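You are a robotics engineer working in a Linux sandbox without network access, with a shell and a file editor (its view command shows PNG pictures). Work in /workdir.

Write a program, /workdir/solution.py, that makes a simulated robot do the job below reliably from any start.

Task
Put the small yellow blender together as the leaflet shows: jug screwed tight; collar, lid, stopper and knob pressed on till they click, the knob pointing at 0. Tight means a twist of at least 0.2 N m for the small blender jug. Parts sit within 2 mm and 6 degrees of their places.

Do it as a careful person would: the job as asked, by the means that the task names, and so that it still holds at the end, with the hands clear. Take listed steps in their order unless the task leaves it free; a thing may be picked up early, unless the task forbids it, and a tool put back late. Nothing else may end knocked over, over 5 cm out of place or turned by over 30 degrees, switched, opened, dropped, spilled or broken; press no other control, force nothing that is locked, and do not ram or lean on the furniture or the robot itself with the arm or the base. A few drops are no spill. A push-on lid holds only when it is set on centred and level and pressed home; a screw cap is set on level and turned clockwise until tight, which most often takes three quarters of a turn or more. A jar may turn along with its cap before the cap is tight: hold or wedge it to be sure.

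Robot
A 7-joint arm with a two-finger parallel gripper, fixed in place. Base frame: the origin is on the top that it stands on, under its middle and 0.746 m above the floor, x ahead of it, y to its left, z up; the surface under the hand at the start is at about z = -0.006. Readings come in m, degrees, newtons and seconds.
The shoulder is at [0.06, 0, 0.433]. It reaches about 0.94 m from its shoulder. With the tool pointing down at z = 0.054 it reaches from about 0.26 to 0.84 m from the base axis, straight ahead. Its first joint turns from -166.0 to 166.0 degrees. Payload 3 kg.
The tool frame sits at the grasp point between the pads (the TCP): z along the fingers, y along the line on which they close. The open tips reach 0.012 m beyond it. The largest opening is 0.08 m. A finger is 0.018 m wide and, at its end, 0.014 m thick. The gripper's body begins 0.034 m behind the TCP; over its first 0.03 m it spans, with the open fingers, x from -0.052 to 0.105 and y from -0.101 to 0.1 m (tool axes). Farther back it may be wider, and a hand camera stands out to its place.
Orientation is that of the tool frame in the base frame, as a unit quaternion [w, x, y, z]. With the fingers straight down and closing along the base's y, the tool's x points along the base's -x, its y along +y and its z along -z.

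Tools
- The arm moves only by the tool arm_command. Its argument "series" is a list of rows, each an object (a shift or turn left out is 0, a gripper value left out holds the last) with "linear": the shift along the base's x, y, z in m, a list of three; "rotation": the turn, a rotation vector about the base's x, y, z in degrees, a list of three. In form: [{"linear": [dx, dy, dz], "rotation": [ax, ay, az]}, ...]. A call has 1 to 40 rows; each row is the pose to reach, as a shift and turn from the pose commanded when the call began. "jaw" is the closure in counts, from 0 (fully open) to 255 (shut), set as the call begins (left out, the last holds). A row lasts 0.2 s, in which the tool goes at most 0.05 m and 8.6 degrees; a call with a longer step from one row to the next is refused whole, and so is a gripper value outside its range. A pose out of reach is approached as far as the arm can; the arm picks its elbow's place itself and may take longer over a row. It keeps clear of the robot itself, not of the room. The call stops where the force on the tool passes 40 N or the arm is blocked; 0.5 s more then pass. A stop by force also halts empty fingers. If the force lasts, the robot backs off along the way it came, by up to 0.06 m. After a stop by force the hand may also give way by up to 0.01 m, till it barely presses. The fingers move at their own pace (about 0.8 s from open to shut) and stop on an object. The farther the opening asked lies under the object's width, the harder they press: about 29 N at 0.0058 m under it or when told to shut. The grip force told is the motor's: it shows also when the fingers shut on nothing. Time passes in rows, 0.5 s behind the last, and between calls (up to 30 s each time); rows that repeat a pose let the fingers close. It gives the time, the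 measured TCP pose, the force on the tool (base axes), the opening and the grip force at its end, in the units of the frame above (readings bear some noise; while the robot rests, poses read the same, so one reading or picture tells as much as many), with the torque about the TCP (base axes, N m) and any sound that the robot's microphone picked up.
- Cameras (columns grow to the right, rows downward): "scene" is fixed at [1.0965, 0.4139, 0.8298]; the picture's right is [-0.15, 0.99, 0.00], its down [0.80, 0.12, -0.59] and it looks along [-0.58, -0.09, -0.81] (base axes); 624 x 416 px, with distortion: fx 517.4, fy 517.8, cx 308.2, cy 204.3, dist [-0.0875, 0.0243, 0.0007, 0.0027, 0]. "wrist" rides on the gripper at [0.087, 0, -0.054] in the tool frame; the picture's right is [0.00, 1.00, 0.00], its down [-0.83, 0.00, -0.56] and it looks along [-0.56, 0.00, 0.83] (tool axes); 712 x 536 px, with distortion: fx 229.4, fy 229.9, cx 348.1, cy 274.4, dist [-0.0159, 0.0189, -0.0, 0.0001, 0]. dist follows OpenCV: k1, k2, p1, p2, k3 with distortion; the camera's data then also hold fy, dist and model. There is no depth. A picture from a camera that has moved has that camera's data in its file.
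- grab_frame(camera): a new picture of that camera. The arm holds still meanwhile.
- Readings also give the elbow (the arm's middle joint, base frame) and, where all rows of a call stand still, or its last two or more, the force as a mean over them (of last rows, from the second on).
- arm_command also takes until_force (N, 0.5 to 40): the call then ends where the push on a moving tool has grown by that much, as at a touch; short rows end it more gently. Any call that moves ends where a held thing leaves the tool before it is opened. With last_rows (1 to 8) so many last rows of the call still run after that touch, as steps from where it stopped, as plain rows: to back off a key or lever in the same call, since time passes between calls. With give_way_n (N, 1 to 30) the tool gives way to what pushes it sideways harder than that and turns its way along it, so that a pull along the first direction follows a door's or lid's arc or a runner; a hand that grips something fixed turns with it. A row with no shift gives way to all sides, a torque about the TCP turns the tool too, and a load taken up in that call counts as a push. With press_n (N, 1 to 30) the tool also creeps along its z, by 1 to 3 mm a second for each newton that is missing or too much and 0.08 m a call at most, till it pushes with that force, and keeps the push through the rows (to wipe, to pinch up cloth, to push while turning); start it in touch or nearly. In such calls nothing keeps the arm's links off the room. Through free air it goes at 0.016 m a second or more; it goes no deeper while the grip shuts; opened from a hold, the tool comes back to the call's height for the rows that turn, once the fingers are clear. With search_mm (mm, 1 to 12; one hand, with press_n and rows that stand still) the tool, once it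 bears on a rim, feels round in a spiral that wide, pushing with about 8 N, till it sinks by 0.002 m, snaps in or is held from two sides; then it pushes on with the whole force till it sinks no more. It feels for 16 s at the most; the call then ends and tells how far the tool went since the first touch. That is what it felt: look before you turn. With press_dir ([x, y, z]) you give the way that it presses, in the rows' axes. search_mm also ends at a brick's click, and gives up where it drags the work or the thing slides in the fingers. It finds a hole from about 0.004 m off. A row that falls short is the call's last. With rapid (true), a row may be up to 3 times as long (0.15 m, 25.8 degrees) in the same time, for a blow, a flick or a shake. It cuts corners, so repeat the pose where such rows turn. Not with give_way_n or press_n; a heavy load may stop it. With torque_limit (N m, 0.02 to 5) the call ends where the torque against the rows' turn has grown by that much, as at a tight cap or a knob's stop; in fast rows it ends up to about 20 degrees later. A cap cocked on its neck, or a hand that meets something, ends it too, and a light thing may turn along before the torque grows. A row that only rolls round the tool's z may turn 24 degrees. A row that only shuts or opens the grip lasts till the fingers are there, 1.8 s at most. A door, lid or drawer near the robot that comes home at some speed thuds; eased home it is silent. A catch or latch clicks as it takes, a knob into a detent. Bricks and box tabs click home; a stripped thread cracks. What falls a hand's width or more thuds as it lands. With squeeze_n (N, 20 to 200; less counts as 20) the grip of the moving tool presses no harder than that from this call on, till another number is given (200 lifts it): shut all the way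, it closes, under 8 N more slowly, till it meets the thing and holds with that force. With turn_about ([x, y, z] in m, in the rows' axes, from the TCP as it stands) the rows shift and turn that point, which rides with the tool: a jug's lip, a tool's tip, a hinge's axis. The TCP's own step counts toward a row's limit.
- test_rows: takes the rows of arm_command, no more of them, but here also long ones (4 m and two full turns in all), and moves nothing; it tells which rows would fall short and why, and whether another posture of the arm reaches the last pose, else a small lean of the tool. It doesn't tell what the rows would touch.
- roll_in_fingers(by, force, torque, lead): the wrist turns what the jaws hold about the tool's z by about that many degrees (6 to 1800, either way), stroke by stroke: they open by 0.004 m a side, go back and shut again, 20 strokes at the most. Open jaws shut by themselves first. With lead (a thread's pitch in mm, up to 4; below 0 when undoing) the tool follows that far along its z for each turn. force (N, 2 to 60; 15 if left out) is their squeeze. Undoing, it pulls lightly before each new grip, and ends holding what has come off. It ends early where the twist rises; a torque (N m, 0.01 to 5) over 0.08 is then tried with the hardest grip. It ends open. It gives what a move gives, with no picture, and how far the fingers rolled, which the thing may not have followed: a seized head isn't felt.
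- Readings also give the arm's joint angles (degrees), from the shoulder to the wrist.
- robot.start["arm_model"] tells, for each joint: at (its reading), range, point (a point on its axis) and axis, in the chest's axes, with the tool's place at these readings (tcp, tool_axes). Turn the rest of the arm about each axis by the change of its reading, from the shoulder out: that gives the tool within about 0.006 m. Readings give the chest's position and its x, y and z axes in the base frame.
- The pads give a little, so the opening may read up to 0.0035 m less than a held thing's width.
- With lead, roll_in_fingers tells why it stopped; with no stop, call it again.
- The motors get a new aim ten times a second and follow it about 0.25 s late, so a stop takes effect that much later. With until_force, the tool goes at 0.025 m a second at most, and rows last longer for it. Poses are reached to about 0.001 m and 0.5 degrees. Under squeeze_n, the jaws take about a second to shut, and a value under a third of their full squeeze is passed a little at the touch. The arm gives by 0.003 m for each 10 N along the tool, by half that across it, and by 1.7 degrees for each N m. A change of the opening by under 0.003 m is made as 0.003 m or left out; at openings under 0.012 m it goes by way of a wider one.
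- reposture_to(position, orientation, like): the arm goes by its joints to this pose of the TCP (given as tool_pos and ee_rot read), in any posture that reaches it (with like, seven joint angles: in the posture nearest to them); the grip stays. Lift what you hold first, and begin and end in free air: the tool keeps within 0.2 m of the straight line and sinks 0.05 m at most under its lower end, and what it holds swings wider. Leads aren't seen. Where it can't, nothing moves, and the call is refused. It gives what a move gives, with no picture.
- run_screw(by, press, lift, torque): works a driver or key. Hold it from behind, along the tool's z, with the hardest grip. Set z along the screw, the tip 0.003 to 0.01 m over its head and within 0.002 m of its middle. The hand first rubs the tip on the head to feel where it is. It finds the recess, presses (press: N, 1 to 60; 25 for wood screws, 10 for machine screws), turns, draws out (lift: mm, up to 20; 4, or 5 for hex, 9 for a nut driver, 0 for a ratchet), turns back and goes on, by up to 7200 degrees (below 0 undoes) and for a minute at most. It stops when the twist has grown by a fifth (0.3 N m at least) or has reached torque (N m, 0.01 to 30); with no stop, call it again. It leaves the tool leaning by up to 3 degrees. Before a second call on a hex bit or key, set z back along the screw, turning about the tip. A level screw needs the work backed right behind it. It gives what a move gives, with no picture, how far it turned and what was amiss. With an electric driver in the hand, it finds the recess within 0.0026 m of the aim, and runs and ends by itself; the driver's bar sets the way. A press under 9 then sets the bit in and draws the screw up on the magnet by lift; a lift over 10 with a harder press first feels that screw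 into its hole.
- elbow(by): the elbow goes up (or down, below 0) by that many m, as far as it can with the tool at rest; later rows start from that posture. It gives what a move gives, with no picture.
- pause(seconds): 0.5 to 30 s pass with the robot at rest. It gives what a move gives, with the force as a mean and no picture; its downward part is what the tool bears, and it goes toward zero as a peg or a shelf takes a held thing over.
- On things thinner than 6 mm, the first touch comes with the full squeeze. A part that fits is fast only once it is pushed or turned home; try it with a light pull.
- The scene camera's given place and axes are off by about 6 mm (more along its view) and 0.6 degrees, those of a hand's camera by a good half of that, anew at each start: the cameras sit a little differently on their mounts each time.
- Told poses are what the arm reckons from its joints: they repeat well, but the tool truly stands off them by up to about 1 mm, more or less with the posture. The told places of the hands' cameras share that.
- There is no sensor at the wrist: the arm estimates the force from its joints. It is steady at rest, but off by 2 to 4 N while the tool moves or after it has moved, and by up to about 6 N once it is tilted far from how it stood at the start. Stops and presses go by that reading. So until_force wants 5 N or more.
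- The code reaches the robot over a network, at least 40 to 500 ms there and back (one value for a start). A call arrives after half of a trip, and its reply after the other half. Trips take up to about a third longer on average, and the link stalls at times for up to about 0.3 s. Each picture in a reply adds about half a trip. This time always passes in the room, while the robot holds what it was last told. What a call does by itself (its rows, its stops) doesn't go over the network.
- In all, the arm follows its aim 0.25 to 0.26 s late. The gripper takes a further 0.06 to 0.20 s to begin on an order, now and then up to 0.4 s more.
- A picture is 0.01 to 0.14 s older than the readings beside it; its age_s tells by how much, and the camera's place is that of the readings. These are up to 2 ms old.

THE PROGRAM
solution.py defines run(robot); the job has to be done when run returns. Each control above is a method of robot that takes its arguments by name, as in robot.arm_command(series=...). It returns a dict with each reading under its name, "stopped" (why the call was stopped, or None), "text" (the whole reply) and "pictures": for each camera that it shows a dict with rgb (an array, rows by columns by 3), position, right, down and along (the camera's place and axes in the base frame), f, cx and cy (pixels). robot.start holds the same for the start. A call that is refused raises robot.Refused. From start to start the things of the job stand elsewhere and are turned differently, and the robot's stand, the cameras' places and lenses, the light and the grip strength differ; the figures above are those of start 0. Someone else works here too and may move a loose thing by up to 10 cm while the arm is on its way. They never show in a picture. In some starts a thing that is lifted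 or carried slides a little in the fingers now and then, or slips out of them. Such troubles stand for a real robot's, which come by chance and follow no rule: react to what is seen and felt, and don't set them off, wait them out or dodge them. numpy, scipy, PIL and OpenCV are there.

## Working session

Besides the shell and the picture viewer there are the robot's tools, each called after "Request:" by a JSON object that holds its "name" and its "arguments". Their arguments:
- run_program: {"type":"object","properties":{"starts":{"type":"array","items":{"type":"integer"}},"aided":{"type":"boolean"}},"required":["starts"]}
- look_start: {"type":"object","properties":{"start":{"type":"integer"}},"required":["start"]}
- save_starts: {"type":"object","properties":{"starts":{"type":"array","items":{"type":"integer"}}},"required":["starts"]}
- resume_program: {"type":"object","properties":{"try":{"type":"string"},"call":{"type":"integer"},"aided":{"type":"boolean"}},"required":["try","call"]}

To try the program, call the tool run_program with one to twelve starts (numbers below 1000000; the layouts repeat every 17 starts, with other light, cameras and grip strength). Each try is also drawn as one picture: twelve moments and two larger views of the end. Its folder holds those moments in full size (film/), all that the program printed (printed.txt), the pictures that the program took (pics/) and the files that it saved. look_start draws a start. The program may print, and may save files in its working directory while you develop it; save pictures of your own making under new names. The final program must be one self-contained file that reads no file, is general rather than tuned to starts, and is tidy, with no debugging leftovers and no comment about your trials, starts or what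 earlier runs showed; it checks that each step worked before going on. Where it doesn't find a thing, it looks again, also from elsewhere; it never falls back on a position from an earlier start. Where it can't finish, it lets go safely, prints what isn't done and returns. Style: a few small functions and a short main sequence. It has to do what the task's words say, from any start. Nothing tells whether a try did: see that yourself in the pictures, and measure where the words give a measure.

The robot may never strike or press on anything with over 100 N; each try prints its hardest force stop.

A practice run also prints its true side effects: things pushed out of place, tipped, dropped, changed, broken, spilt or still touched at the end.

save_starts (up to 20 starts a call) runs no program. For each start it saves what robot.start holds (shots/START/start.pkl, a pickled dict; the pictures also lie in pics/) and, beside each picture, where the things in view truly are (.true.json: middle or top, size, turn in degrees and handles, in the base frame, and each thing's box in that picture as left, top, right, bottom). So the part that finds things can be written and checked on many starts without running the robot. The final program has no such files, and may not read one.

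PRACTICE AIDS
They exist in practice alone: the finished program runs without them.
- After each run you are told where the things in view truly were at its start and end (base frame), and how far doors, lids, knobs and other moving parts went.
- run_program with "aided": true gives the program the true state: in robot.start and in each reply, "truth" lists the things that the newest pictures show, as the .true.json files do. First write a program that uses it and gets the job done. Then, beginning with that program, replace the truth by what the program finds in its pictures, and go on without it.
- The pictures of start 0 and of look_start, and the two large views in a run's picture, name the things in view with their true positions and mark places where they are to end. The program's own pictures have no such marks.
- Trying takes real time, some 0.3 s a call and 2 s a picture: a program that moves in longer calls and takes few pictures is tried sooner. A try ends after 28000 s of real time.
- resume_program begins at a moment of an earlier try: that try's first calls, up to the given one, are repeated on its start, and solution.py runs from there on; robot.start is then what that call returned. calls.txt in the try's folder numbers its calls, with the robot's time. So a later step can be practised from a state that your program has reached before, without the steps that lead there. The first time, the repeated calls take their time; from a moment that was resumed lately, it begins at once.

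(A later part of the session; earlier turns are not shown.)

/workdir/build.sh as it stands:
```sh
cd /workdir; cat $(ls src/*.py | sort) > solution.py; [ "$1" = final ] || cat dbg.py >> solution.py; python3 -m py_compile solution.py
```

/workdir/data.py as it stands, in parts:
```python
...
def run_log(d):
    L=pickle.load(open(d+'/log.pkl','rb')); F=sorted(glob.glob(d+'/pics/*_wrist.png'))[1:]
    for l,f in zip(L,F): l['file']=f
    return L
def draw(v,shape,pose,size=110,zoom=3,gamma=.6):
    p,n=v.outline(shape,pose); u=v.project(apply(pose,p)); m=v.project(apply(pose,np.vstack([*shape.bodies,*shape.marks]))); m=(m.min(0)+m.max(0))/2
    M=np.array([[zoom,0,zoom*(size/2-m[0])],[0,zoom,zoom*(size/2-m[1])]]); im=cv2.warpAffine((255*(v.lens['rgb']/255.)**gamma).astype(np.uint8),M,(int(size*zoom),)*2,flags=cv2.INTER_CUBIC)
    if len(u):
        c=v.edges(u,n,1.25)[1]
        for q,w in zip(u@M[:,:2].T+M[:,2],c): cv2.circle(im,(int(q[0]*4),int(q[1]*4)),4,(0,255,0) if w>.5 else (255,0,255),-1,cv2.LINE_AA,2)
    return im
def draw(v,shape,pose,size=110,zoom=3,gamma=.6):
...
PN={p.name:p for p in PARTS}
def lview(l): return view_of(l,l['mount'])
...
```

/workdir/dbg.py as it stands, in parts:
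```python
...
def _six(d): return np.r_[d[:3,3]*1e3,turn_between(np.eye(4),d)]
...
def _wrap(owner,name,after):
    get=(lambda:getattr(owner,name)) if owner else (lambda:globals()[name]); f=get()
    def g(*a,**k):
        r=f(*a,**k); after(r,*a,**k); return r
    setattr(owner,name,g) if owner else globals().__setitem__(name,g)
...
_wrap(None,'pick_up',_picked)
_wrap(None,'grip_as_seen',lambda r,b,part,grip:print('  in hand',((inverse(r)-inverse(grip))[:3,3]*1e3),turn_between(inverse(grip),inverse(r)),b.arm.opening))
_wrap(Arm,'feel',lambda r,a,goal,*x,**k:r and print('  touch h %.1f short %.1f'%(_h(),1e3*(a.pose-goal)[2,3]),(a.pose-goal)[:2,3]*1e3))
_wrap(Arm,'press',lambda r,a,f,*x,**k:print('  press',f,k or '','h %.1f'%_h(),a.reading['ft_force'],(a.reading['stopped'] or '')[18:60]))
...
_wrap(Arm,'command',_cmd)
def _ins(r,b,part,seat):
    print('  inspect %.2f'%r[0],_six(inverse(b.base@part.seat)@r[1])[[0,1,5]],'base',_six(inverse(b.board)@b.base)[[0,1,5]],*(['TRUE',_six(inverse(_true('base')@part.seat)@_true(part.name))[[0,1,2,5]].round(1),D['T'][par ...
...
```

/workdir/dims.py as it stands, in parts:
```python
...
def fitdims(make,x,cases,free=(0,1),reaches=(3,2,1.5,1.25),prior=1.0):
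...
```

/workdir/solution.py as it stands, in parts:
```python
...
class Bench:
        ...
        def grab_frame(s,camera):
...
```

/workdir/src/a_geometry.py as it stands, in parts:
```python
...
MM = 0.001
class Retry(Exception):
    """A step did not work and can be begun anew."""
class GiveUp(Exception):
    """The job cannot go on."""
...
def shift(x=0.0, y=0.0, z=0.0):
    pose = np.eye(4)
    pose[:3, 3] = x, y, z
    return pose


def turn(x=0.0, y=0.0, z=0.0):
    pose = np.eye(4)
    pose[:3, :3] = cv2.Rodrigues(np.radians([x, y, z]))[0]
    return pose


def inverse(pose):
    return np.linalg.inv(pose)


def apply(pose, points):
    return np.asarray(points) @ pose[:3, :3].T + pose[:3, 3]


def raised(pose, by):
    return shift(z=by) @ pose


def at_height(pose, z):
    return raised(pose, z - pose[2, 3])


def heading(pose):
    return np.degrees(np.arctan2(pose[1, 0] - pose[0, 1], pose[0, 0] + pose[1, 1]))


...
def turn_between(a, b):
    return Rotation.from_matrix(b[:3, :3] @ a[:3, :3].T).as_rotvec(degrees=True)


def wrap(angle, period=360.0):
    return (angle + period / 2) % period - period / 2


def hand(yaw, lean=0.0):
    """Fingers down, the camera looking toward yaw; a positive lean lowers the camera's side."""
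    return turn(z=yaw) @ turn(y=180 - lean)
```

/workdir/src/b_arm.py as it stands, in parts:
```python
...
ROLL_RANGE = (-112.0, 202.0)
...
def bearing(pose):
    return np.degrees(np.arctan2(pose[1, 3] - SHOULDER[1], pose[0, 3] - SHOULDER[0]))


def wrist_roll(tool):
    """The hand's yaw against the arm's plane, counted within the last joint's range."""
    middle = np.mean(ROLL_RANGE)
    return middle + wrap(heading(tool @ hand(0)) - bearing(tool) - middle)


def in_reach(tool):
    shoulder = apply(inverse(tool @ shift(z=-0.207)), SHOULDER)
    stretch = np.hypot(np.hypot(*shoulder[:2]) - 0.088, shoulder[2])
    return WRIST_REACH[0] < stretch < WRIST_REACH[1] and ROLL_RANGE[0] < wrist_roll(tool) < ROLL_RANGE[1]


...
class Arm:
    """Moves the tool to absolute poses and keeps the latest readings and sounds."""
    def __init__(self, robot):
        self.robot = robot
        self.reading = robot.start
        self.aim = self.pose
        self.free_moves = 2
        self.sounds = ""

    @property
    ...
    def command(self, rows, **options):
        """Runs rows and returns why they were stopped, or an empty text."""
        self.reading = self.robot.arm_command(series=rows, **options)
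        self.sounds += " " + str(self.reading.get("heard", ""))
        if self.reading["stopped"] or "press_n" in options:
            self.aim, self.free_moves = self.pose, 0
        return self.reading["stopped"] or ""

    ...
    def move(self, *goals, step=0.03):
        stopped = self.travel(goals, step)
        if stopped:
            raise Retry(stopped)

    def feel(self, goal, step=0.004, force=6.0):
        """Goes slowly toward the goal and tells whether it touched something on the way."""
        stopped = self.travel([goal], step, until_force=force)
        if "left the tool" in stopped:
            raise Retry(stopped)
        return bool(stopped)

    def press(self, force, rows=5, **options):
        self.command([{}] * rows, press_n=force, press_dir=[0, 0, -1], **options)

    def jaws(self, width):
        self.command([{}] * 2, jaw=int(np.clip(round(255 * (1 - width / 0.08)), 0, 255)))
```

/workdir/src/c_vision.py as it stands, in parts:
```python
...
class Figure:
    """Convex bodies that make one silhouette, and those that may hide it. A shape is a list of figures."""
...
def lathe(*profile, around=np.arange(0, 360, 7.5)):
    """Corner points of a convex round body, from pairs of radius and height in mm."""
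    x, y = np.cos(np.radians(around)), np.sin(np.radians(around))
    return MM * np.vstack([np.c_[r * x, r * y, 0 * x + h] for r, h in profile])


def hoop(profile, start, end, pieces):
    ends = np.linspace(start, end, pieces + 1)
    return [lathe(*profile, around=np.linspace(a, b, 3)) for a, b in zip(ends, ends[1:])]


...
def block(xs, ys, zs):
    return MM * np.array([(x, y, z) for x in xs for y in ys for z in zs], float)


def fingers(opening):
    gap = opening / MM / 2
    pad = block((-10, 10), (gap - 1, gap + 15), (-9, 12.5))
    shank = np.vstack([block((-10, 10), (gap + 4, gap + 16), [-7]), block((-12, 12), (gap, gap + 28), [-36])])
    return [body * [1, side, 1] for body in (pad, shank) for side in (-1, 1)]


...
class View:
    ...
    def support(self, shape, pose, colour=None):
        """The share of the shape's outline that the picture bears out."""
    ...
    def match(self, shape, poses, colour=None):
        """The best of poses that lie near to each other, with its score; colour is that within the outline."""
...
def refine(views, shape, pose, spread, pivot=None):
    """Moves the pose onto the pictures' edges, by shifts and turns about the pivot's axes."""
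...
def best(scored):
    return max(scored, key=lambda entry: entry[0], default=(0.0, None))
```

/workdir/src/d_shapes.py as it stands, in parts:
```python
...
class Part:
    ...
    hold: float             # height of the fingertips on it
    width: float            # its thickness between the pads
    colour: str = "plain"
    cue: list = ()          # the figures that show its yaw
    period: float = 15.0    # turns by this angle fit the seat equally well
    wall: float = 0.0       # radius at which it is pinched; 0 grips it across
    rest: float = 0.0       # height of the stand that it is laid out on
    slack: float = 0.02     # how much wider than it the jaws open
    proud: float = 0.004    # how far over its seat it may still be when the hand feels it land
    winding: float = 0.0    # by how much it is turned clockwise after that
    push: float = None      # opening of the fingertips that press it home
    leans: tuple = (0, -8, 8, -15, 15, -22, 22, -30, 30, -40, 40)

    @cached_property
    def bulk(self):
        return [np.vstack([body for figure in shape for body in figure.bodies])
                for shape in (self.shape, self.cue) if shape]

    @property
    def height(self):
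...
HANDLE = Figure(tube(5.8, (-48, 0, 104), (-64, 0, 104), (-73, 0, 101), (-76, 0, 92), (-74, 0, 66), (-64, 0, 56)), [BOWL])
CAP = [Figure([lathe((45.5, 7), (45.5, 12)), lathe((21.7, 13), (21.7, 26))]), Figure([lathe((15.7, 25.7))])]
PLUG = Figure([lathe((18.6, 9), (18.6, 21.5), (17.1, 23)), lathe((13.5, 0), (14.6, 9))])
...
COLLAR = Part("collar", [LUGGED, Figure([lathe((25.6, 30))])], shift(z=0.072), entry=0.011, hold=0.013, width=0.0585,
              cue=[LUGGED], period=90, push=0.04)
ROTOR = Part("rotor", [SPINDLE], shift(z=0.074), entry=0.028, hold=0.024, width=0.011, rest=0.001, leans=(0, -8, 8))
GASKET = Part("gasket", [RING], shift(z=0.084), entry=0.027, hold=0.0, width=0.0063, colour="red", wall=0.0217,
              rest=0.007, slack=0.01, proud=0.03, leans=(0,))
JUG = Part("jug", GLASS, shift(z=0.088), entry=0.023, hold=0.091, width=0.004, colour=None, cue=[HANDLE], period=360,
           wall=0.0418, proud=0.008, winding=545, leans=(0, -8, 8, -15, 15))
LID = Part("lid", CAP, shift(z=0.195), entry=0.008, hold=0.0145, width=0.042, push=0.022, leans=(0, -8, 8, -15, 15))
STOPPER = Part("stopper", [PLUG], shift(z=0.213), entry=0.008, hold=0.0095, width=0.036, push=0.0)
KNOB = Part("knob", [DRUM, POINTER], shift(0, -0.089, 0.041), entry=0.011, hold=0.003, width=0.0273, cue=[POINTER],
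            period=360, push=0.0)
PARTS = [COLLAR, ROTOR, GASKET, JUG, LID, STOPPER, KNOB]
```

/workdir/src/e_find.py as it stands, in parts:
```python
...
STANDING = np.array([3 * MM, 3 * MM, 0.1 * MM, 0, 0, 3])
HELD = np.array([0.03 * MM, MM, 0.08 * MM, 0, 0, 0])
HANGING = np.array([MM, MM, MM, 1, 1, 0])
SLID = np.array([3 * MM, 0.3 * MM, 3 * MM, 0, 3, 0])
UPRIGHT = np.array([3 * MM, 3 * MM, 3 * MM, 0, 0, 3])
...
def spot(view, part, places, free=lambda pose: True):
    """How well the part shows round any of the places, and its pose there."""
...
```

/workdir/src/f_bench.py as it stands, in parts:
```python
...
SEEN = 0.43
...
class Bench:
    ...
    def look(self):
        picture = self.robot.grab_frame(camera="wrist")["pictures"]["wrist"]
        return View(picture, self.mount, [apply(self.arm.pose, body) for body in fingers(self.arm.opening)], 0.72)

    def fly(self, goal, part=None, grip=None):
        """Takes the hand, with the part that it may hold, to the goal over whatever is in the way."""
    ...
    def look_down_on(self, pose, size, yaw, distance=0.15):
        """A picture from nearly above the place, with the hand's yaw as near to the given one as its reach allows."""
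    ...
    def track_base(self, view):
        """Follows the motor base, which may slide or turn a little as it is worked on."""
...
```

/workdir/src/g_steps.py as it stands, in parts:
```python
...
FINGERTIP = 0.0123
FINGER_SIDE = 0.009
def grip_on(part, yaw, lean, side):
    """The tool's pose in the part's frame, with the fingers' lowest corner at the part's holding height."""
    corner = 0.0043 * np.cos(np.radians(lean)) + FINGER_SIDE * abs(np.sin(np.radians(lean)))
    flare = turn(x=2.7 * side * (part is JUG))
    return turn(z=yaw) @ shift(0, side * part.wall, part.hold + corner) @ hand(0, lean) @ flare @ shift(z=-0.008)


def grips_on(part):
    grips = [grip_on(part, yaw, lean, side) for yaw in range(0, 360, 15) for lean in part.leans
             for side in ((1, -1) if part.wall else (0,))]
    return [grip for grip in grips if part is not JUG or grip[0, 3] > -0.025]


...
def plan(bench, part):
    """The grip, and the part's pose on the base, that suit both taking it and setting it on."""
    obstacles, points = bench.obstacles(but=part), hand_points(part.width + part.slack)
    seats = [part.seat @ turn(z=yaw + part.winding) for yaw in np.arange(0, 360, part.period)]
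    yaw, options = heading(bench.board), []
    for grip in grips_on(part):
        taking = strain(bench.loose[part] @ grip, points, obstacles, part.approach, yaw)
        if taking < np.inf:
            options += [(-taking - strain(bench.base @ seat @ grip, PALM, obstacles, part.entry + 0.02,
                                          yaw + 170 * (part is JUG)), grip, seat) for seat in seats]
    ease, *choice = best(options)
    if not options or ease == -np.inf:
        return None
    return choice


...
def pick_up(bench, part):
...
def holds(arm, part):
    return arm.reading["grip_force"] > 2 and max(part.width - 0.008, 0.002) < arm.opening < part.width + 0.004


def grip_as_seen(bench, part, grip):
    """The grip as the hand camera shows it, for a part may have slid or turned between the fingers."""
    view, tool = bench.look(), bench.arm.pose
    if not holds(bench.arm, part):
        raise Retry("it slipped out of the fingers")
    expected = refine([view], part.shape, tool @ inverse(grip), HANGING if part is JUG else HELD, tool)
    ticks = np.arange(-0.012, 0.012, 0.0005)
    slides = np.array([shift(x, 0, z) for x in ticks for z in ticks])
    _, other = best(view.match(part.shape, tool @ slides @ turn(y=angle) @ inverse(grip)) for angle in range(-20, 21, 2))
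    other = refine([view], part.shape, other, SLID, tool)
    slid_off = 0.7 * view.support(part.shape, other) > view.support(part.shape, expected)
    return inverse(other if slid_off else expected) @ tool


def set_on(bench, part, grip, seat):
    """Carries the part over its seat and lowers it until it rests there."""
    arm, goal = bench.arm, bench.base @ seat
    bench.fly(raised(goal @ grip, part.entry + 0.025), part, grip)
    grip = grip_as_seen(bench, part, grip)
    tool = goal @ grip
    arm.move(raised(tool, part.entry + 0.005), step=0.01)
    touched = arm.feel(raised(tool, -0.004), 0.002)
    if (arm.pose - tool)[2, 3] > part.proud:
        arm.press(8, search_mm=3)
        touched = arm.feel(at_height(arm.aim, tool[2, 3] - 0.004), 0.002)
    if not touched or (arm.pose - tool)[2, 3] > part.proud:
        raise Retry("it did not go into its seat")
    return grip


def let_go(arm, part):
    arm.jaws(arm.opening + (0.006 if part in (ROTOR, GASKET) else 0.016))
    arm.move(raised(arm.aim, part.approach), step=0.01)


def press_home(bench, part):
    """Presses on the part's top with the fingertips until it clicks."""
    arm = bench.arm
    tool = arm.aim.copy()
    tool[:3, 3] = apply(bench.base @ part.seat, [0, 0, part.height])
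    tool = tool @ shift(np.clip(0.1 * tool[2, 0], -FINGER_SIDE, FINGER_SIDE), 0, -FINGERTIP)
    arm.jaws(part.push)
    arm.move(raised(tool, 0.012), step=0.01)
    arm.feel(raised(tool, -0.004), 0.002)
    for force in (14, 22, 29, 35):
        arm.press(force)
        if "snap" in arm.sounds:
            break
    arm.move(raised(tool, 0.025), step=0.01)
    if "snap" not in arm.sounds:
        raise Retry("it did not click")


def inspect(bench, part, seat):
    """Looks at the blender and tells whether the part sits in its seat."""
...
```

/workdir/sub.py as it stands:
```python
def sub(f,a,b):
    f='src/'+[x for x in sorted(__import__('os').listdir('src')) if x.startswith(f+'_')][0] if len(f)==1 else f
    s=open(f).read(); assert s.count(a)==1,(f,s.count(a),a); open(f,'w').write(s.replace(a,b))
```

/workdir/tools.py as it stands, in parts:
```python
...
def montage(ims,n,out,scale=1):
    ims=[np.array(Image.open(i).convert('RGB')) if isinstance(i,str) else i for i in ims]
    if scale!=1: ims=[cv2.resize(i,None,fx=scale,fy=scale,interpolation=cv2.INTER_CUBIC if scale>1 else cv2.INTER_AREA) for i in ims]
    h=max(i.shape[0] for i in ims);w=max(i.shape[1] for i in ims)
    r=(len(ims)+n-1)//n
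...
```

View /workdir/v/a.png

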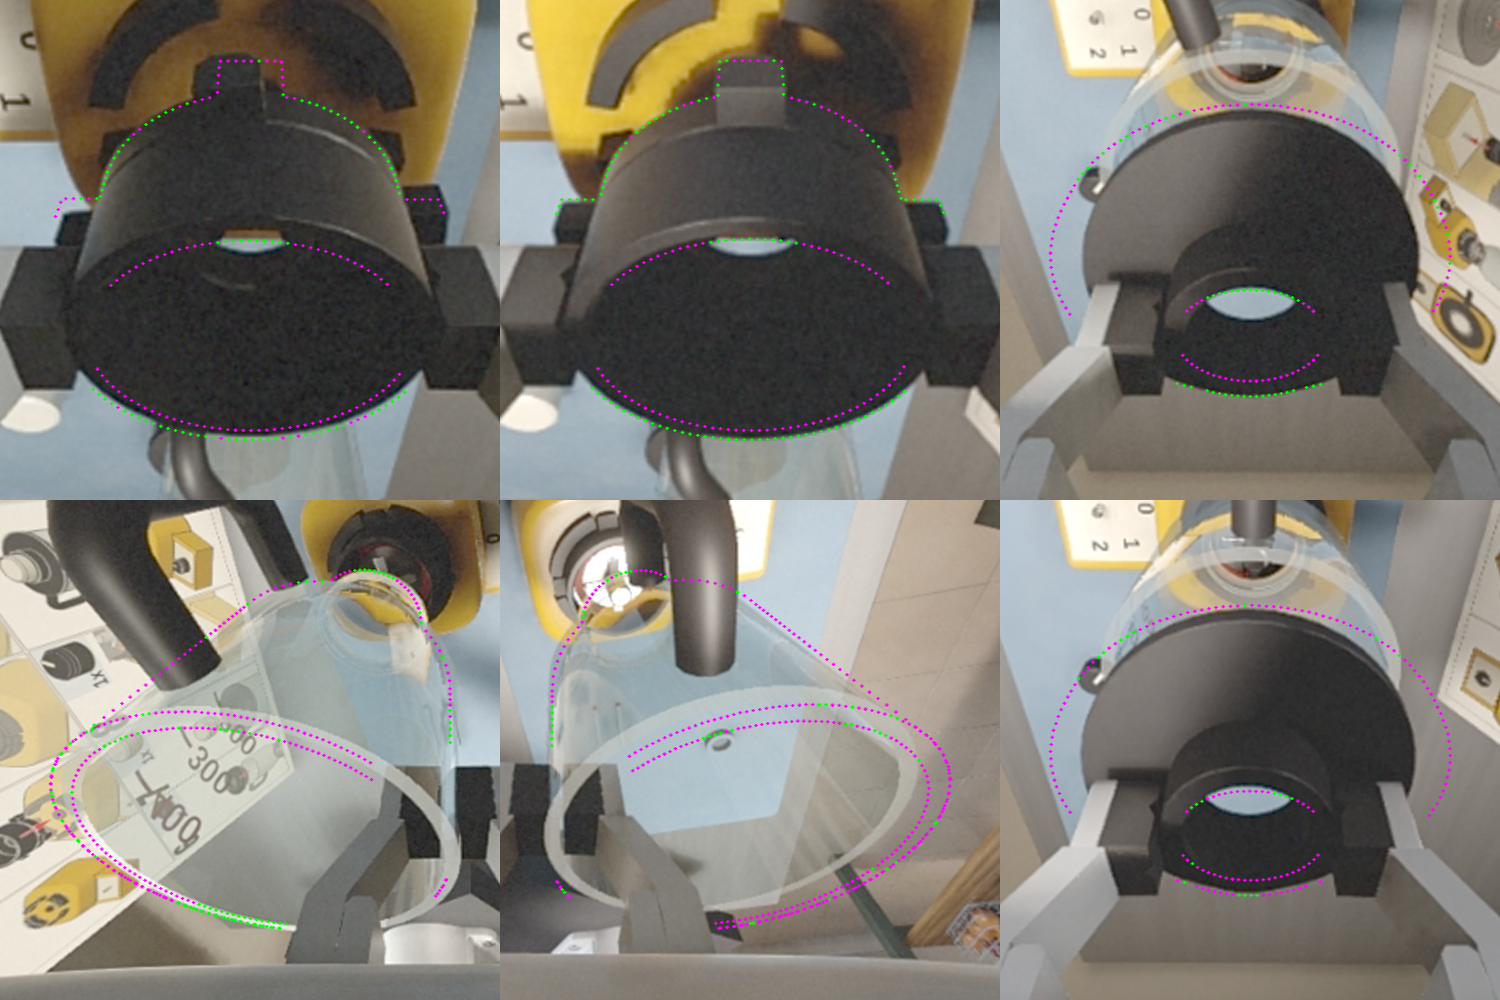

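```bash
cd /workdir && python3 - <<'EOF'
from sub import sub
import re
s=open('src/g_steps.py').read()
a=s.index('def grip_as_seen'); b=s.index('def set_on')
s=s[:a]+'''def grip_as_seen(bench, part, grip):
    """The grip as the hand camera shows it, for a part may have slid or turned between the fingers."""
    view, arm = bench.look(), bench.arm
    if not holds(arm, part):
        raise Retry("it slipped out of the fingers")
    return inverse(pose_in_hand(view, part, arm.pose, grip, arm.opening)) @ arm.pose


'''+s[b:]
open('src/g_steps.py','w').write(s)
open('src/e_find.py','a').write('''def squashed(shape, grip, share):
    squash = grip @ np.diag([1, share, 1, 1]) @ inverse(grip)
    return [Figure([apply(squash, body) for body in figure.bodies]) for figure in shape]


def pose_in_hand(view, part, tool, grip, opening):
    """The held part's pose: near to where it was gripped, unless another pose fits clearly better."""
    shape = squashed(part.shape, grip, opening / part.width) if part is LID else part.shape
    ticks = np.arange(-0.012, 0.012, 0.0006)
    slides = np.array([shift(x, y, z) for x in ticks for y in (-MM, 0, MM) for z in ticks])
    rough = [view.match(shape, tool @ slides @ turn(roll, pitch) @ inverse(grip))
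             for pitch in range(-20, 21, 2) for roll in (range(-6, 7, 2) if part.wall else [0])]

    def fitted(pose, spread):
        if part in (COLLAR, KNOB):
            pose = max((pose @ turn(z=yaw) for yaw in range(-15, 16)),
                       key=lambda turned: view.match(part.cue, turned[None])[0])
        pose = refine([view], shape, pose, spread, tool)
        return view.support(shape, pose), pose
    near = fitted(tool @ inverse(grip), SLID if part is JUG else HELD)
    far = best(fitted(pose, SLID) for _, pose in sorted(rough, key=lambda entry: entry[0])[-3:])
    global DBG; DBG = shape, near, far
    return far[1] if far[0] > (1.0 if part is JUG else 1.3) * near[0] else near[1]


''')
sub('e','HANGING = np.array([MM, MM, MM, 1, 1, 0])\n','')
sub('e','SLID = np.array([3 * MM, 0.3 * MM, 3 * MM, 0, 3, 0])','SLID = np.array([MM, MM, MM, 1, 2, 1])')
sub('e','0.08 * MM, 0, 0, 0])','0.08 * MM, 0, 0, 0.5])')
sub('d','lathe((45.5, 7), (45.5, 12))','lathe((45.5, 8), (45.5, 11.7))')
sub('d','width=0.042,','width=0.043,')
sub('dbg.py',"b.arm.opening))\n","b.arm.opening,'%.2f %.2f'%(DBG[1][0],DBG[2][0])))\n")
EOF
cat > t10.py <<'EOF'
from data import *
ims=[]
for r in sorted(glob.glob(sys.argv[1])):
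  for l in run_log(r):
    if l['tag']=='grip_as_seen' and l['part'] in sys.argv[2]:
        v=lview(l); part=PN[l['part']]; tool=l['tool']; grip=l['grip']; q0=tool@inverse(grip); t=time.time()
        q=pose_in_hand(v,part,tool,grip,l['opening']); R=tool[:3,:3]
        print(r[5:],part.name,*['%.2f %s %s'%(s,(((p-q0)[:3,3]*1e3)@R).round(1),(turn_between(q0,p)@R).round(1)) for s,p in DBG[1:]],round(time.time()-t,1))
        ims.append(draw(v,DBG[0],q,None,380,.5))
montage(ims,4,'v/a.png')
EOF
python3 t10.py 'runs/017*' collar,jug,lid
```

```text
Traceback (most recent call last):
  File "/workdir/t10.py", line 8, in <module>
    print(r[5:],part.name,*['%.2f %s %s'%(s,(((p-q0)[:3,3]*1e3)@R).round(1),(turn_between(q0,p)@R).round(1)) for s,p in DBG[1:]],round(time.time()-t,1))
                                                                                                                        ^^^
NameError: name 'DBG' is not defined
```

View /workdir/v/a.png

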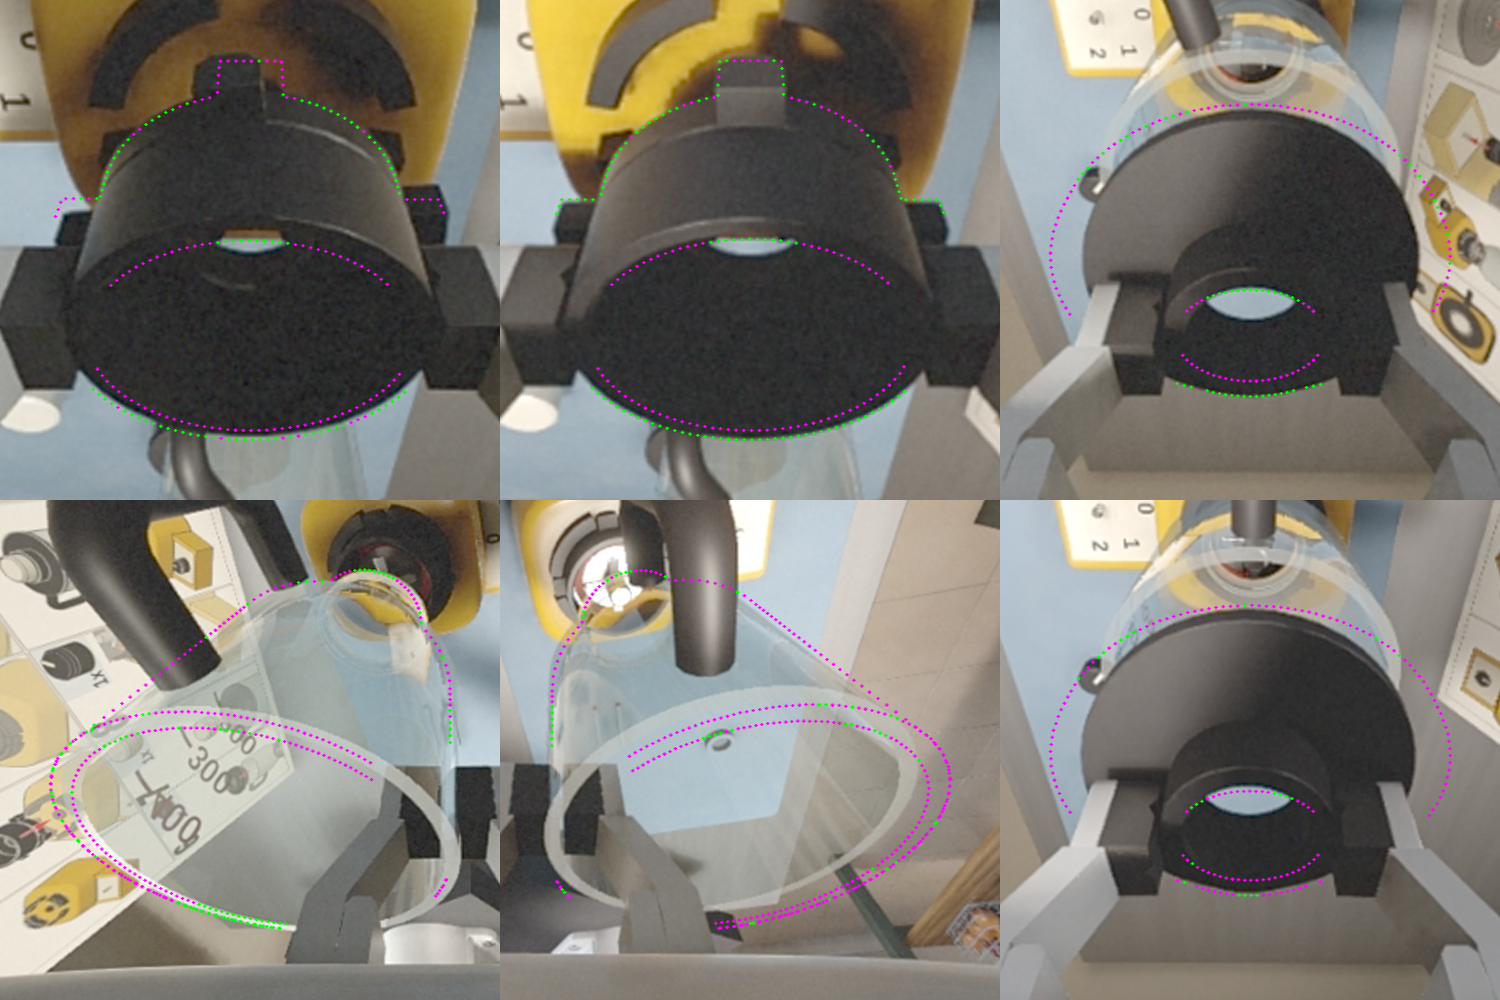

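```bash
cd /workdir && sed -i 's/^ims=\[\]/import data; ims=[]/; s/DBG/data.DBG/g' t10.py && python3 t10.py 'runs/017*' collar,jug,lid;  python3 t10.py 'runs/016*' jug,rotor
```

```text
017_start0 collar 0.51 [0.  0.  0.1] [-0.  -0.   0.4] 0.60 [ 0.5 -0.1 -0.1] [-1.  -0.1  0.4] 1.0
017_start0 jug 0.22 [-3.2 -0.4  0.6] [ 0.7 -1.   0.8] 0.77 [-2.1 -1.6  5.4] [ 0.1 -0.8  0.5] 12.3
017_start0 lid 0.54 [-0.1 -0.5 -0.2] [-0.  -0.  -0.9] 0.78 [-1.7  0.1  0.9] [-0.2 -1.5  0. ] 0.7
017_start1 collar 0.52 [ 0.1 -0.3  0.3] [ 0.  -0.  -0.3] 0.65 [ 0.5 -0.4  0.2] [-0.2 -0.7  0. ] 0.9
017_start1 jug 0.82 [-1.2 -1.8 -0.1] [ 0.  -0.2  0.8] 0.81 [-1.2 -1.8 -0.1] [-0.  -0.2  0. ] 13.6
017_start1 lid 0.55 [-0.1 -1.1  0.1] [ 0.   0.  -0.1] 0.79 [-1.6 -0.6  1.4] [-0.4 -1.3  0.6] 1.1
017_start7 collar 0.57 [ 0.1 -0.1  0.5] [ 0.  -0.  -6.3] 0.57 [ 0.7 -0.1  0.2] [-0.2  0.4 -6. ] 1.2
017_start7 jug 0.58 [-0.7  3.5 -0.5] [-1.7 -0.2 -0.5] 0.82 [-0.6  3.  -0.3] [-0.3 -0.8  0.2] 13.7
016_start1 rotor 0.97 [ 0.  -0.7  0.2] [0. 0. 0.] 0.99 [-1.1 -0.6 -0.7] [-0.1 -4.4 -0.3] 0.3
016_start1 jug 0.80 [ 0.2 -1.3 -0.3] [-0.2 -0.1  0.3] 0.80 [ 0.2 -1.3 -0.3] [-0.2 -0.1  0.2] 11.0
016_start11 rotor 0.98 [ 0.1 -0.2  0.3] [-0.  0. -0.] 0.99 [-1.1 -0.1 -0.8] [-0.1 -4.8 -0.1] 0.3
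016_start11 jug 0.77 [-0.2 -2.  -0.1] [0.1 0.  0.7] 0.77 [-0.2 -2.  -0.1] [0.1 0.1 0. ] 11.7
016_start12 rotor 0.86 [ 0.  -0.1  0.2] [ 0.  -0.  -0.1] 0.92 [-0.4 -0.3 -1.8] [ 0.4 -4.4 -0.3] 0.3
016_start12 jug 0.69 [-0.3 -1.8  0.4] [0.1 0.1 0.7] 0.69 [-0.3 -1.8  0.4] [0.1 0.1 0. ] 12.1
016_start4 rotor 0.96 [0.1 0.7 0.3] [-0.  0.  0.] 0.96 [-0.1  0.5 -1.2] [ 0.2 -3.6 -0.1] 0.3
016_start4 jug 0.42 [ 3.2  1.  -0.5] [-1.2  1.2 -0. ] 0.77 [-1.  -2.3  0.3] [ 0.3 -0.   0.1] 12.5
```

```bash
cd /workdir && cat > t11.py <<'EOF'
from dims import *
def cases(n,pat):
    return [[[lview(l)],l['tool']@inverse(l['grip'])@turn(z=heading(l['grip']@hand(0)))] for r in sorted(glob.glob(pat)) for l in run_log(r) if l['tag']=='grip_as_seen' and l['part']==n]
if __name__=='__main__':
    fitdims(lambda r,h0,h1,top:[Figure([lathe((r,h0),(r,h1)),lathe((5.7,9),(5.7,top-1),(4.7,top))],[lathe((16.5,14),(16.5,22))])],[24.7,8.5,10,36],cases('rotor','runs/01[67]*'),(1,))
    fitdims(lambda sx,sy,h0,h1,ri,top:[Figure([b*[sx/45.5,sy/45.5,1] for b in B]) for B in([lathe((45.5,h0),(45.5,h1)),lathe((21.7,13),(21.7,top))],[lathe((ri,top))])],[45.5,39,8,11.7,15.7,26],cases('lid','runs/01[67]*'),(1,))
    fitdims(lambda r,c0,top,lr,lw,l0,l1,ri:[Figure([lathe((r-c0,0),(r,c0),(r,top)),block((-lr,lr),(-lw,lw),(l0,l1)),block((-lw,lw),(-lr,lr),(l0,l1))]),Figure([lathe((ri,top))])],[29.1,1,30,36.3,5,2,10,25.6],cases('collar','runs/016*'),(1,5))
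    fitdims(lambda sx,sy,ri,h0,h1:[Figure([b*[sx/24.7,sy/24.7,1] for b in hoop([(24.1,h0),(24.7,h0+.6),(24.7,h1-.6),(24.1,h1),(ri,h0),(ri,h1)],0,360,24)])],[24.7,24.7,18.8,1,3.8],cases('gasket','runs/01[67]*'),(1,))
EOF
python3 t11.py
```

```text
[24.5   8.23 10.2  36.11] med 0.21 clear 0.97
[45.41 38.18  8.28 12.74 16.09 25.54] med 0.25 clear 0.79
[29.36  1.34 29.55 36.07  5.31  2.49 10.02 26.07] med 0.37 clear 0.59
[25.07 24.81 19.29  0.76  4.16] med 0.3 clear 0.9
```

```bash
cd /workdir && python3 - <<'EOF'
from sub import sub
sub('d','lathe((45.5, 8), (45.5, 11.7))','lathe((45.5, 8.1), (45.5, 12.3))')
sub('d','lathe((15.7, 25.7))','lathe((15.9, 25.6))')
sub('d','width=0.043,','width=0.0438,')
sub('d','lathe((24.7, 9), (24.7, 10))','lathe((24.6, 8.2), (24.6, 10.1))')
sub('d','lathe((28, 0), (29.1, 1), (29.1, 30))','lathe((28, 0), (29.25, 1.3), (29.25, 29.8))')
sub('d','lathe((25.6, 30))','lathe((25.9, 29.8))')
sub('d','[(24.1, 1), (24.7, 1.6), (24.7, 3.2), (24.1, 3.8), (18.8, 1), (18.8, 3.8)]','[(24.2, 0.8), (24.8, 1.4), (24.8, 3.4), (24.2, 4), (19, 0.8), (19, 4)]')
sub('d','wall=0.0418','wall=0.04')
sub('e','''    ticks = np.arange(-0.012, 0.012, 0.0006)
    slides = np.array([shift(x, y, z) for x in ticks for y in (-MM, 0, MM) for z in ticks])''','''    ticks = np.arange(-0.008, 0.008, 0.0006)
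    slides = np.array([shift(x, y, z + 0.005) for x in ticks for y in (-MM, 0, MM) for z in ticks])''')
sub('e','range(-20, 21, 2) for roll in (range(-6, 7, 2) if part.wall else [0])','range(-16, 17, 2) for roll in ((-2, 0, 2) if part.wall else (0,))')
sub('e','''    near = fitted(tool @ inverse(grip), SLID if part is JUG else HELD)''','''    near = fitted(tool @ inverse(grip), HELD)''')
sub('e','''far[1] if far[0] > (1.0 if part is JUG else 1.3) * near[0] else near[1]''','''far[1] if part is JUG or far[0] > 1.35 * near[0] else near[1]''')
EOF
cat src/a_geometry.py src/b_arm.py > solution.py; cat >> solution.py <<'EOF'
def run(robot):
    arm=Arm(robot); axis=(arm.pose@shift(0,0,0))[:3,3]
    T=lambda:{t['name'].split()[-1]:t for t in robot.grab_frame(camera='wrist')['truth']}
    t=T(); c=np.array(t['collar']['centre']); y=arm.pose[:3,1]; axis=axis+y*.0405*np.sign((c-axis)[:2]@y[:2]); h0=heading(arm.pose@hand(0))
    for i in range(28):
        a=10 if i<4 else 3
        s=arm.command([{'rotation':[0,0,-a*k/3]} for k in(1,2,3,3,3)],turn_about=[*(axis-arm.pose[:3,3])[:2],0],press_dir=[0,0,-1],press_n=3)
        r=arm.reading; tw=np.cross(arm.pose[:3,3]-axis,r['ft_force'])[2]
        if i%3==0: t=T()
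        print('%.1f tz %.2f tot %.2f'%(460+wrap(h0-heading(arm.pose@hand(0))),r['torque'][2],r['torque'][2]+tw),r.get('heard',''),s[:30],*([t[n]['yaw'] for n in('jug','collar','base') if n in t] if i%3==0 else []),end=' | ')
    arm.jaws(.02); print(arm.reading.get('heard'))
EOF
grep -n . runs/016_start12/calls.txt | sed -n 92,104p | cut -d: -f2 | tr '\n' ' '
```

```text
92 183.2 s arm_command 93 185.3 s arm_command 94 186.5 s arm_command 95 191.8 s arm_command 96 195.6 s arm_command 97 198.6 s arm_command 98 200.1 s arm_command 99 205.1 s arm_command 100 210.6 s arm_command 101 220.4 s arm_command 102 221.7 s arm_command 103 223.7 s arm_command 104 227.1 s arm_command 
```

Request:
{"name": "resume_program", "arguments": {"try": "016_start11", "call": 99, "aided": true}}

```text
start 11: the program ran to its end; ended at 250 s after 40 calls; force stops 0; side effects: none; picture: runs/018_start11/film.png
truly, at the start (base frame, m): yellow motor base middle [0.532, 0.242, 0.043], turned 29.0 degrees; steel rotor middle [0.354, 0.048, 0.021], turned 29.0 degrees; rubber gasket middle [0.339, 0.177, 0.01], turned 29.0 degrees; screw collar middle [0.441, 0.097, 0.017], turned 41.0 degrees; small blender jug middle [0.668, 0.349, 0.059], turned 49.0 degrees; small jug lid middle [0.807, 0.406, 0.015], turned 29.0 degrees; white stopper middle [0.797, 0.281, 0.013], turned 29.0 degrees; speed knob middle [0.71, 0.232, 0.01], turned 79.0 degrees; blue drying board middle [0.543, 0.223, 0.001], turned 29.0 degrees
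truly, at the end (base frame, m): yellow motor base middle [0.533, 0.239, 0.043], turned 26.0 degrees; steel rotor middle [0.52, 0.267, 0.095], turned 26.0 degrees; rubber gasket middle [0.52, 0.265, 0.089], turned 29.0 degrees; screw collar middle [0.52, 0.266, 0.09], turned 26.0 degrees; small blender jug middle [0.502, 0.256, 0.148], turned 28.0 degrees; small jug lid middle [0.807, 0.406, 0.015], turned 29.0 degrees; white stopper middle [0.797, 0.28, 0.013], turned 29.0 degrees; speed knob middle [0.71, 0.231, 0.01], turned 79.0 degrees; blue drying board middle [0.543, 0.223, 0.001], turned 29.0 degrees; small blender leaflet middle [0.382, 0.466, 0.124], turned 32.0 degrees
470.0 tz 0.02 tot 0.00   103.0 28.0 29.0 | 480.1 tz 0.10 tot 0.03   | 490.0 tz 0.15 tot 0.13   | 500.0 tz 0.01 tot -0.03   74.0 29.0 29.0 | 503.1 tz 0.09 tot 0.00   | 506.0 tz 0.05 tot -0.10   | 509.0 tz 0.10 tot 0.04   65.0 29.0 29.0 | 511.9 tz 0.07 tot 0.02   | 514.8 tz -0.02 tot -0.12   | 518.1 tz 0.34 tot 0.23   56.0 29.0 29.0 | 521.0 tz 0.18 tot 0.09   | 523.7 tz 0.06 tot -0.03   | 526.6 tz 0.16 tot 0.09   48.0 28.0 29.0 | 529.5 tz 0.21 tot 0.07   | 532.7 tz 0.23 tot 0.19   | 535.8 tz 0.32 tot 0.27   39.0 27.0 29.0 | 538.4 tz 0.38 tot 0.31   | 541.4 tz 0.19 tot 0.17   | 544.4 tz 0.29 tot 0.26   30.0 27.0 29.0 | 547.1 tz 0.51 tot 0.58   | 549.8 tz 0.66 tot 0.84   | 552.7 tz 0.61 tot 0.80   29.0 27.0 29.0 | 555.6 tz 0.57 tot 0.76   | 558.6 tz 0.58 tot 0.75   | 561.5 tz 0.85 tot 1.01   27.0 25.0 27.0 | 564.6 tz 0.64 tot 0.75   | 567.8 tz 0.50 tot 0.66   | 570.8 tz 0.53 tot 0.68   26.0 24.0 26.0 | None
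```

```bash
cd /workdir && rm src/f_screw.py && python3 - <<'EOF'
from sub import sub
s=open('src/g_steps.py').read()
a=s.index('def set_on')
s=s[:a]+'''def set_on(bench, part, grip, seat):
    """Carries the part over its seat and lowers it until it rests there."""
    arm, goal = bench.arm, bench.base @ seat
    bench.fly(raised(goal @ grip, part.entry + 0.025), part, grip)
    tool = goal @ grip_as_seen(bench, part, grip)
    landing = tool[2, 3] + part.proud
    arm.move(raised(tool, part.entry + 0.005), step=0.01)
    touched = arm.feel(at_height(tool, landing - 0.005), 0.0012, 5)
    if arm.pose[2, 3] > landing + 0.002:
        arm.press(8, search_mm=3)
        touched = arm.feel(at_height(arm.aim, landing - 0.005), 0.0012, 5)
    if not touched or arm.pose[2, 3] > landing + 0.002:
        raise Retry("it did not go into its seat")
    let_go(arm, part)


def let_go(arm, part):
    arm.jaws(max(arm.opening, part.width) + (0.006 if part in (ROTOR, GASKET) else 0.014))
    arm.move(raised(arm.aim, part.approach), step=0.01)


def press_home(bench, part):
    """Presses on the part's top with the fingertips until every catch that is open has clicked."""
    arm = bench.arm
    tool = hand(heading(arm.aim @ hand(0))) if part is not KNOB else arm.aim.copy()
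    tool[:3, 3] = apply(bench.base @ part.seat, [0, 0, part.height])
    tool = tool @ shift(np.clip(0.1 * tool[2, 0], -FINGER_SIDE, FINGER_SIDE), 0, -FINGERTIP)
    due = sum(other.clicks for other in {part, *bench.fitted})
    arm.jaws(part.push)
    arm.move(raised(tool, 0.025), raised(tool, 0.012), step=0.01)
    arm.feel(raised(tool, -0.004), 0.002)
    for force in (14, 22, 29, 34):
        arm.press(force)
        if arm.clicks >= due:
            break
    arm.move(raised(arm.aim, 0.025), step=0.01)
    if arm.clicks < due:
        print("it did not click")


def jug_on_base(bench):
    """Looks down on the jug in the collar and returns its pose."""
    seat = bench.base @ JUG.seat
    view = bench.look_down_on(raised(seat, JUG.height), JUG.radius, heading(bench.board) + 150)
    bench.track_base(view)
    score, jug = spot(view, JUG, [raised(seat, lift) for lift in (0, 0.003, 0.006)])
    if score < SEEN:
        raise Retry("it does not stand in the collar")
    return shift(*refine([view], JUG.shape, jug, UPRIGHT)[:3, 3]) @ turn(z=heading(jug))


def take_rim(bench, jug):
    """Pinches the jug's rim where the wrist has the longest way to turn."""
    arm = bench.arm
    tool = max((jug @ grip for grip in grips_on(JUG, [0]) if in_reach(jug @ grip)), key=wrist_roll)
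    arm.jaws(JUG.width + JUG.slack)
    bench.fly(raised(tool, JUG.approach))
    arm.move(raised(tool, JUG.approach - 0.02))
    if arm.feel(tool):
        raise Retry("the fingers met its rim")
    arm.jaws(0)


def turn_jug(arm, axis, angle, rows, **options):
    """Turns the held jug clockwise and returns the twist against that, in N m."""
    series = [{"rotation": [0, 0, -angle * min(row / rows, 1)]} for row in range(1, rows + 3)]
    arm.command(series, turn_about=[*(axis - arm.pose[:3, 3])[:2], 0], press_n=3, press_dir=[0, 0, -1], **options)
    return (np.cross(arm.pose[:3, 3] - axis, arm.reading["ft_force"]) + arm.reading["torque"])[2]


def screw_tight(bench):
    """Runs the jug down its thread in long strokes, then tightens it in small steps."""
    arm, wound = bench.arm, 0.0
    jug = jug_on_base(bench)
    for _ in range(8):
        base = bench.base
        take_rim(bench, jug)
        start, twists = wrist_roll(arm.pose) + bearing(arm.pose) + wound, [0, 0]
        end = max(JUG.winding + 10, wound + 20)
        while np.mean(twists[-2:]) < TIGHT and wound < end and wrist_roll(arm.pose) > ROLL_RANGE[0] + 12:
            free = min(JUG.winding - 25 - wound, wrist_roll(arm.pose) - ROLL_RANGE[0] - 8, 140)
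            if free > 10:
                twists.append(turn_jug(arm, jug[:3, 3], free, int(free / 6) + 1, torque_limit=0.5))
            else:
                twists.append(turn_jug(arm, jug[:3, 3], 3.5, 2))
            wound = start - wrist_roll(arm.pose) - bearing(arm.pose)
        let_go(arm, JUG)
        jug = jug_on_base(bench)
        print('   stroke', round(wound), np.array(twists[2:]))
        if np.mean(twists[-2:]) >= TIGHT or wrap(heading(base) - heading(bench.base)) > 3:
            return
    raise GiveUp("the jug does not get tight")


TIGHT = 0.48


def inspect(bench, part, seat):
    """Looks at the blender and tells whether the part sits in its seat."""
    if part is KNOB:
        bench.fly(bench.base @ shift(0, -0.11, 0.12) @ hand(90, 15))
        view = bench.look()
    else:
        view = bench.look_down_on(raised(bench.base @ seat, part.height), max(part.radius, 0.03), heading(bench.board), 0.13)
    bench.track_base(view)
    score, pose = spot(view, part, [bench.base @ seat])
    if part in (JUG, LID):
        bench.base = shift(*(pose - bench.base)[:2, 3]) @ bench.base
    if part is JUG:
        bench.fitted[part] = inverse(bench.base) @ pose
    return score, pose


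def fit(bench, part):
    arm = bench.arm
    for _ in range(5):
        try:
            grip, seat = pick_up(bench, part)
            set_on(bench, part, grip, seat)
            bench.fitted[part] = seat
            del bench.loose[part]
            if part is JUG:
                screw_tight(bench)
            if part.push is not None:
                press_home(bench, part)
            inspect(bench, part, seat)
            return
        except Retry as trouble:
            print(f"The {part.name}: {trouble}")
            if holds(arm, part):
                raise GiveUp("still holding")
            arm.move(raised(arm.aim, 0.04))
    raise GiveUp(f"the {part.name} would not go on")


'''+s[s.index('def run(robot)'):]
open('src/g_steps.py','w').write(s)
sub('g','''def grips_on(part):
    grips = [grip_on(part, yaw, lean, side) for yaw in range(0, 360, 15) for lean in part.leans
             for side in ((1, -1) if part.wall else (0,))]''','''def grips_on(part, leans):
    grips = [grip_on(part, yaw, lean, side) for yaw in part.yaws for lean in leans
             for side in ((1, -1) if part.wall else (0,))]''')
sub('g','for grip in grips_on(part):','for grip in grips_on(part, part.leans):')
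sub('d','''    leans: tuple =''','''    clicks: int = 0
    yaws: tuple = range(0, 360, 15)
    leans: tuple =''')
sub('d','proud: float = 0.004 ','proud: float = 0.002 ')
sub('d','period=90, push=0.04','period=90, push=0.04, clicks=1, yaws=np.arange(7.5, 360, 15)')
sub('d','rest=0.001,','rest=0.001, proud=0.0005,')
sub('d','proud=0.03,','proud=0.0265,')
sub('d','proud=0.008, winding=545,','proud=0.006, winding=545, push=0.07, yaws=range(15, 360, 30),')
sub('d','push=0.022,','push=0.022, clicks=1,')
sub('d','width=0.036, push=0.0','width=0.036, push=0.0, clicks=1')
sub('d','period=360, push=0.0)','period=360, push=0.0, clicks=1)')
sub('b','''        self.sounds = ""
''','''        self.clicks = 0
''')
sub('b','''        self.sounds += " " + str(self.reading.get("heard", ""))
''','''        heard = str(self.reading.get("heard"))
        self.clicks += heard.count("snap") - heard.count("pop")
''')
sub('dbg.py',"def _ins(","""_wrap(None,'jug_on_base',lambda r,b:print('  jug on base',_six(inverse(b.base@JUG.seat)@r)[[0,1,2,5]],'base',_six(inverse(b.board)@b.base)[[0,1,5]]))
_wrap(None,'take_rim',lambda r,b,j:print('  rim',b.arm.opening,b.arm.reading['ft_force'],round(wrist_roll(b.arm.pose))))
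def _ins(""")
EOF
bash build.sh
```

```text
(no output)
```

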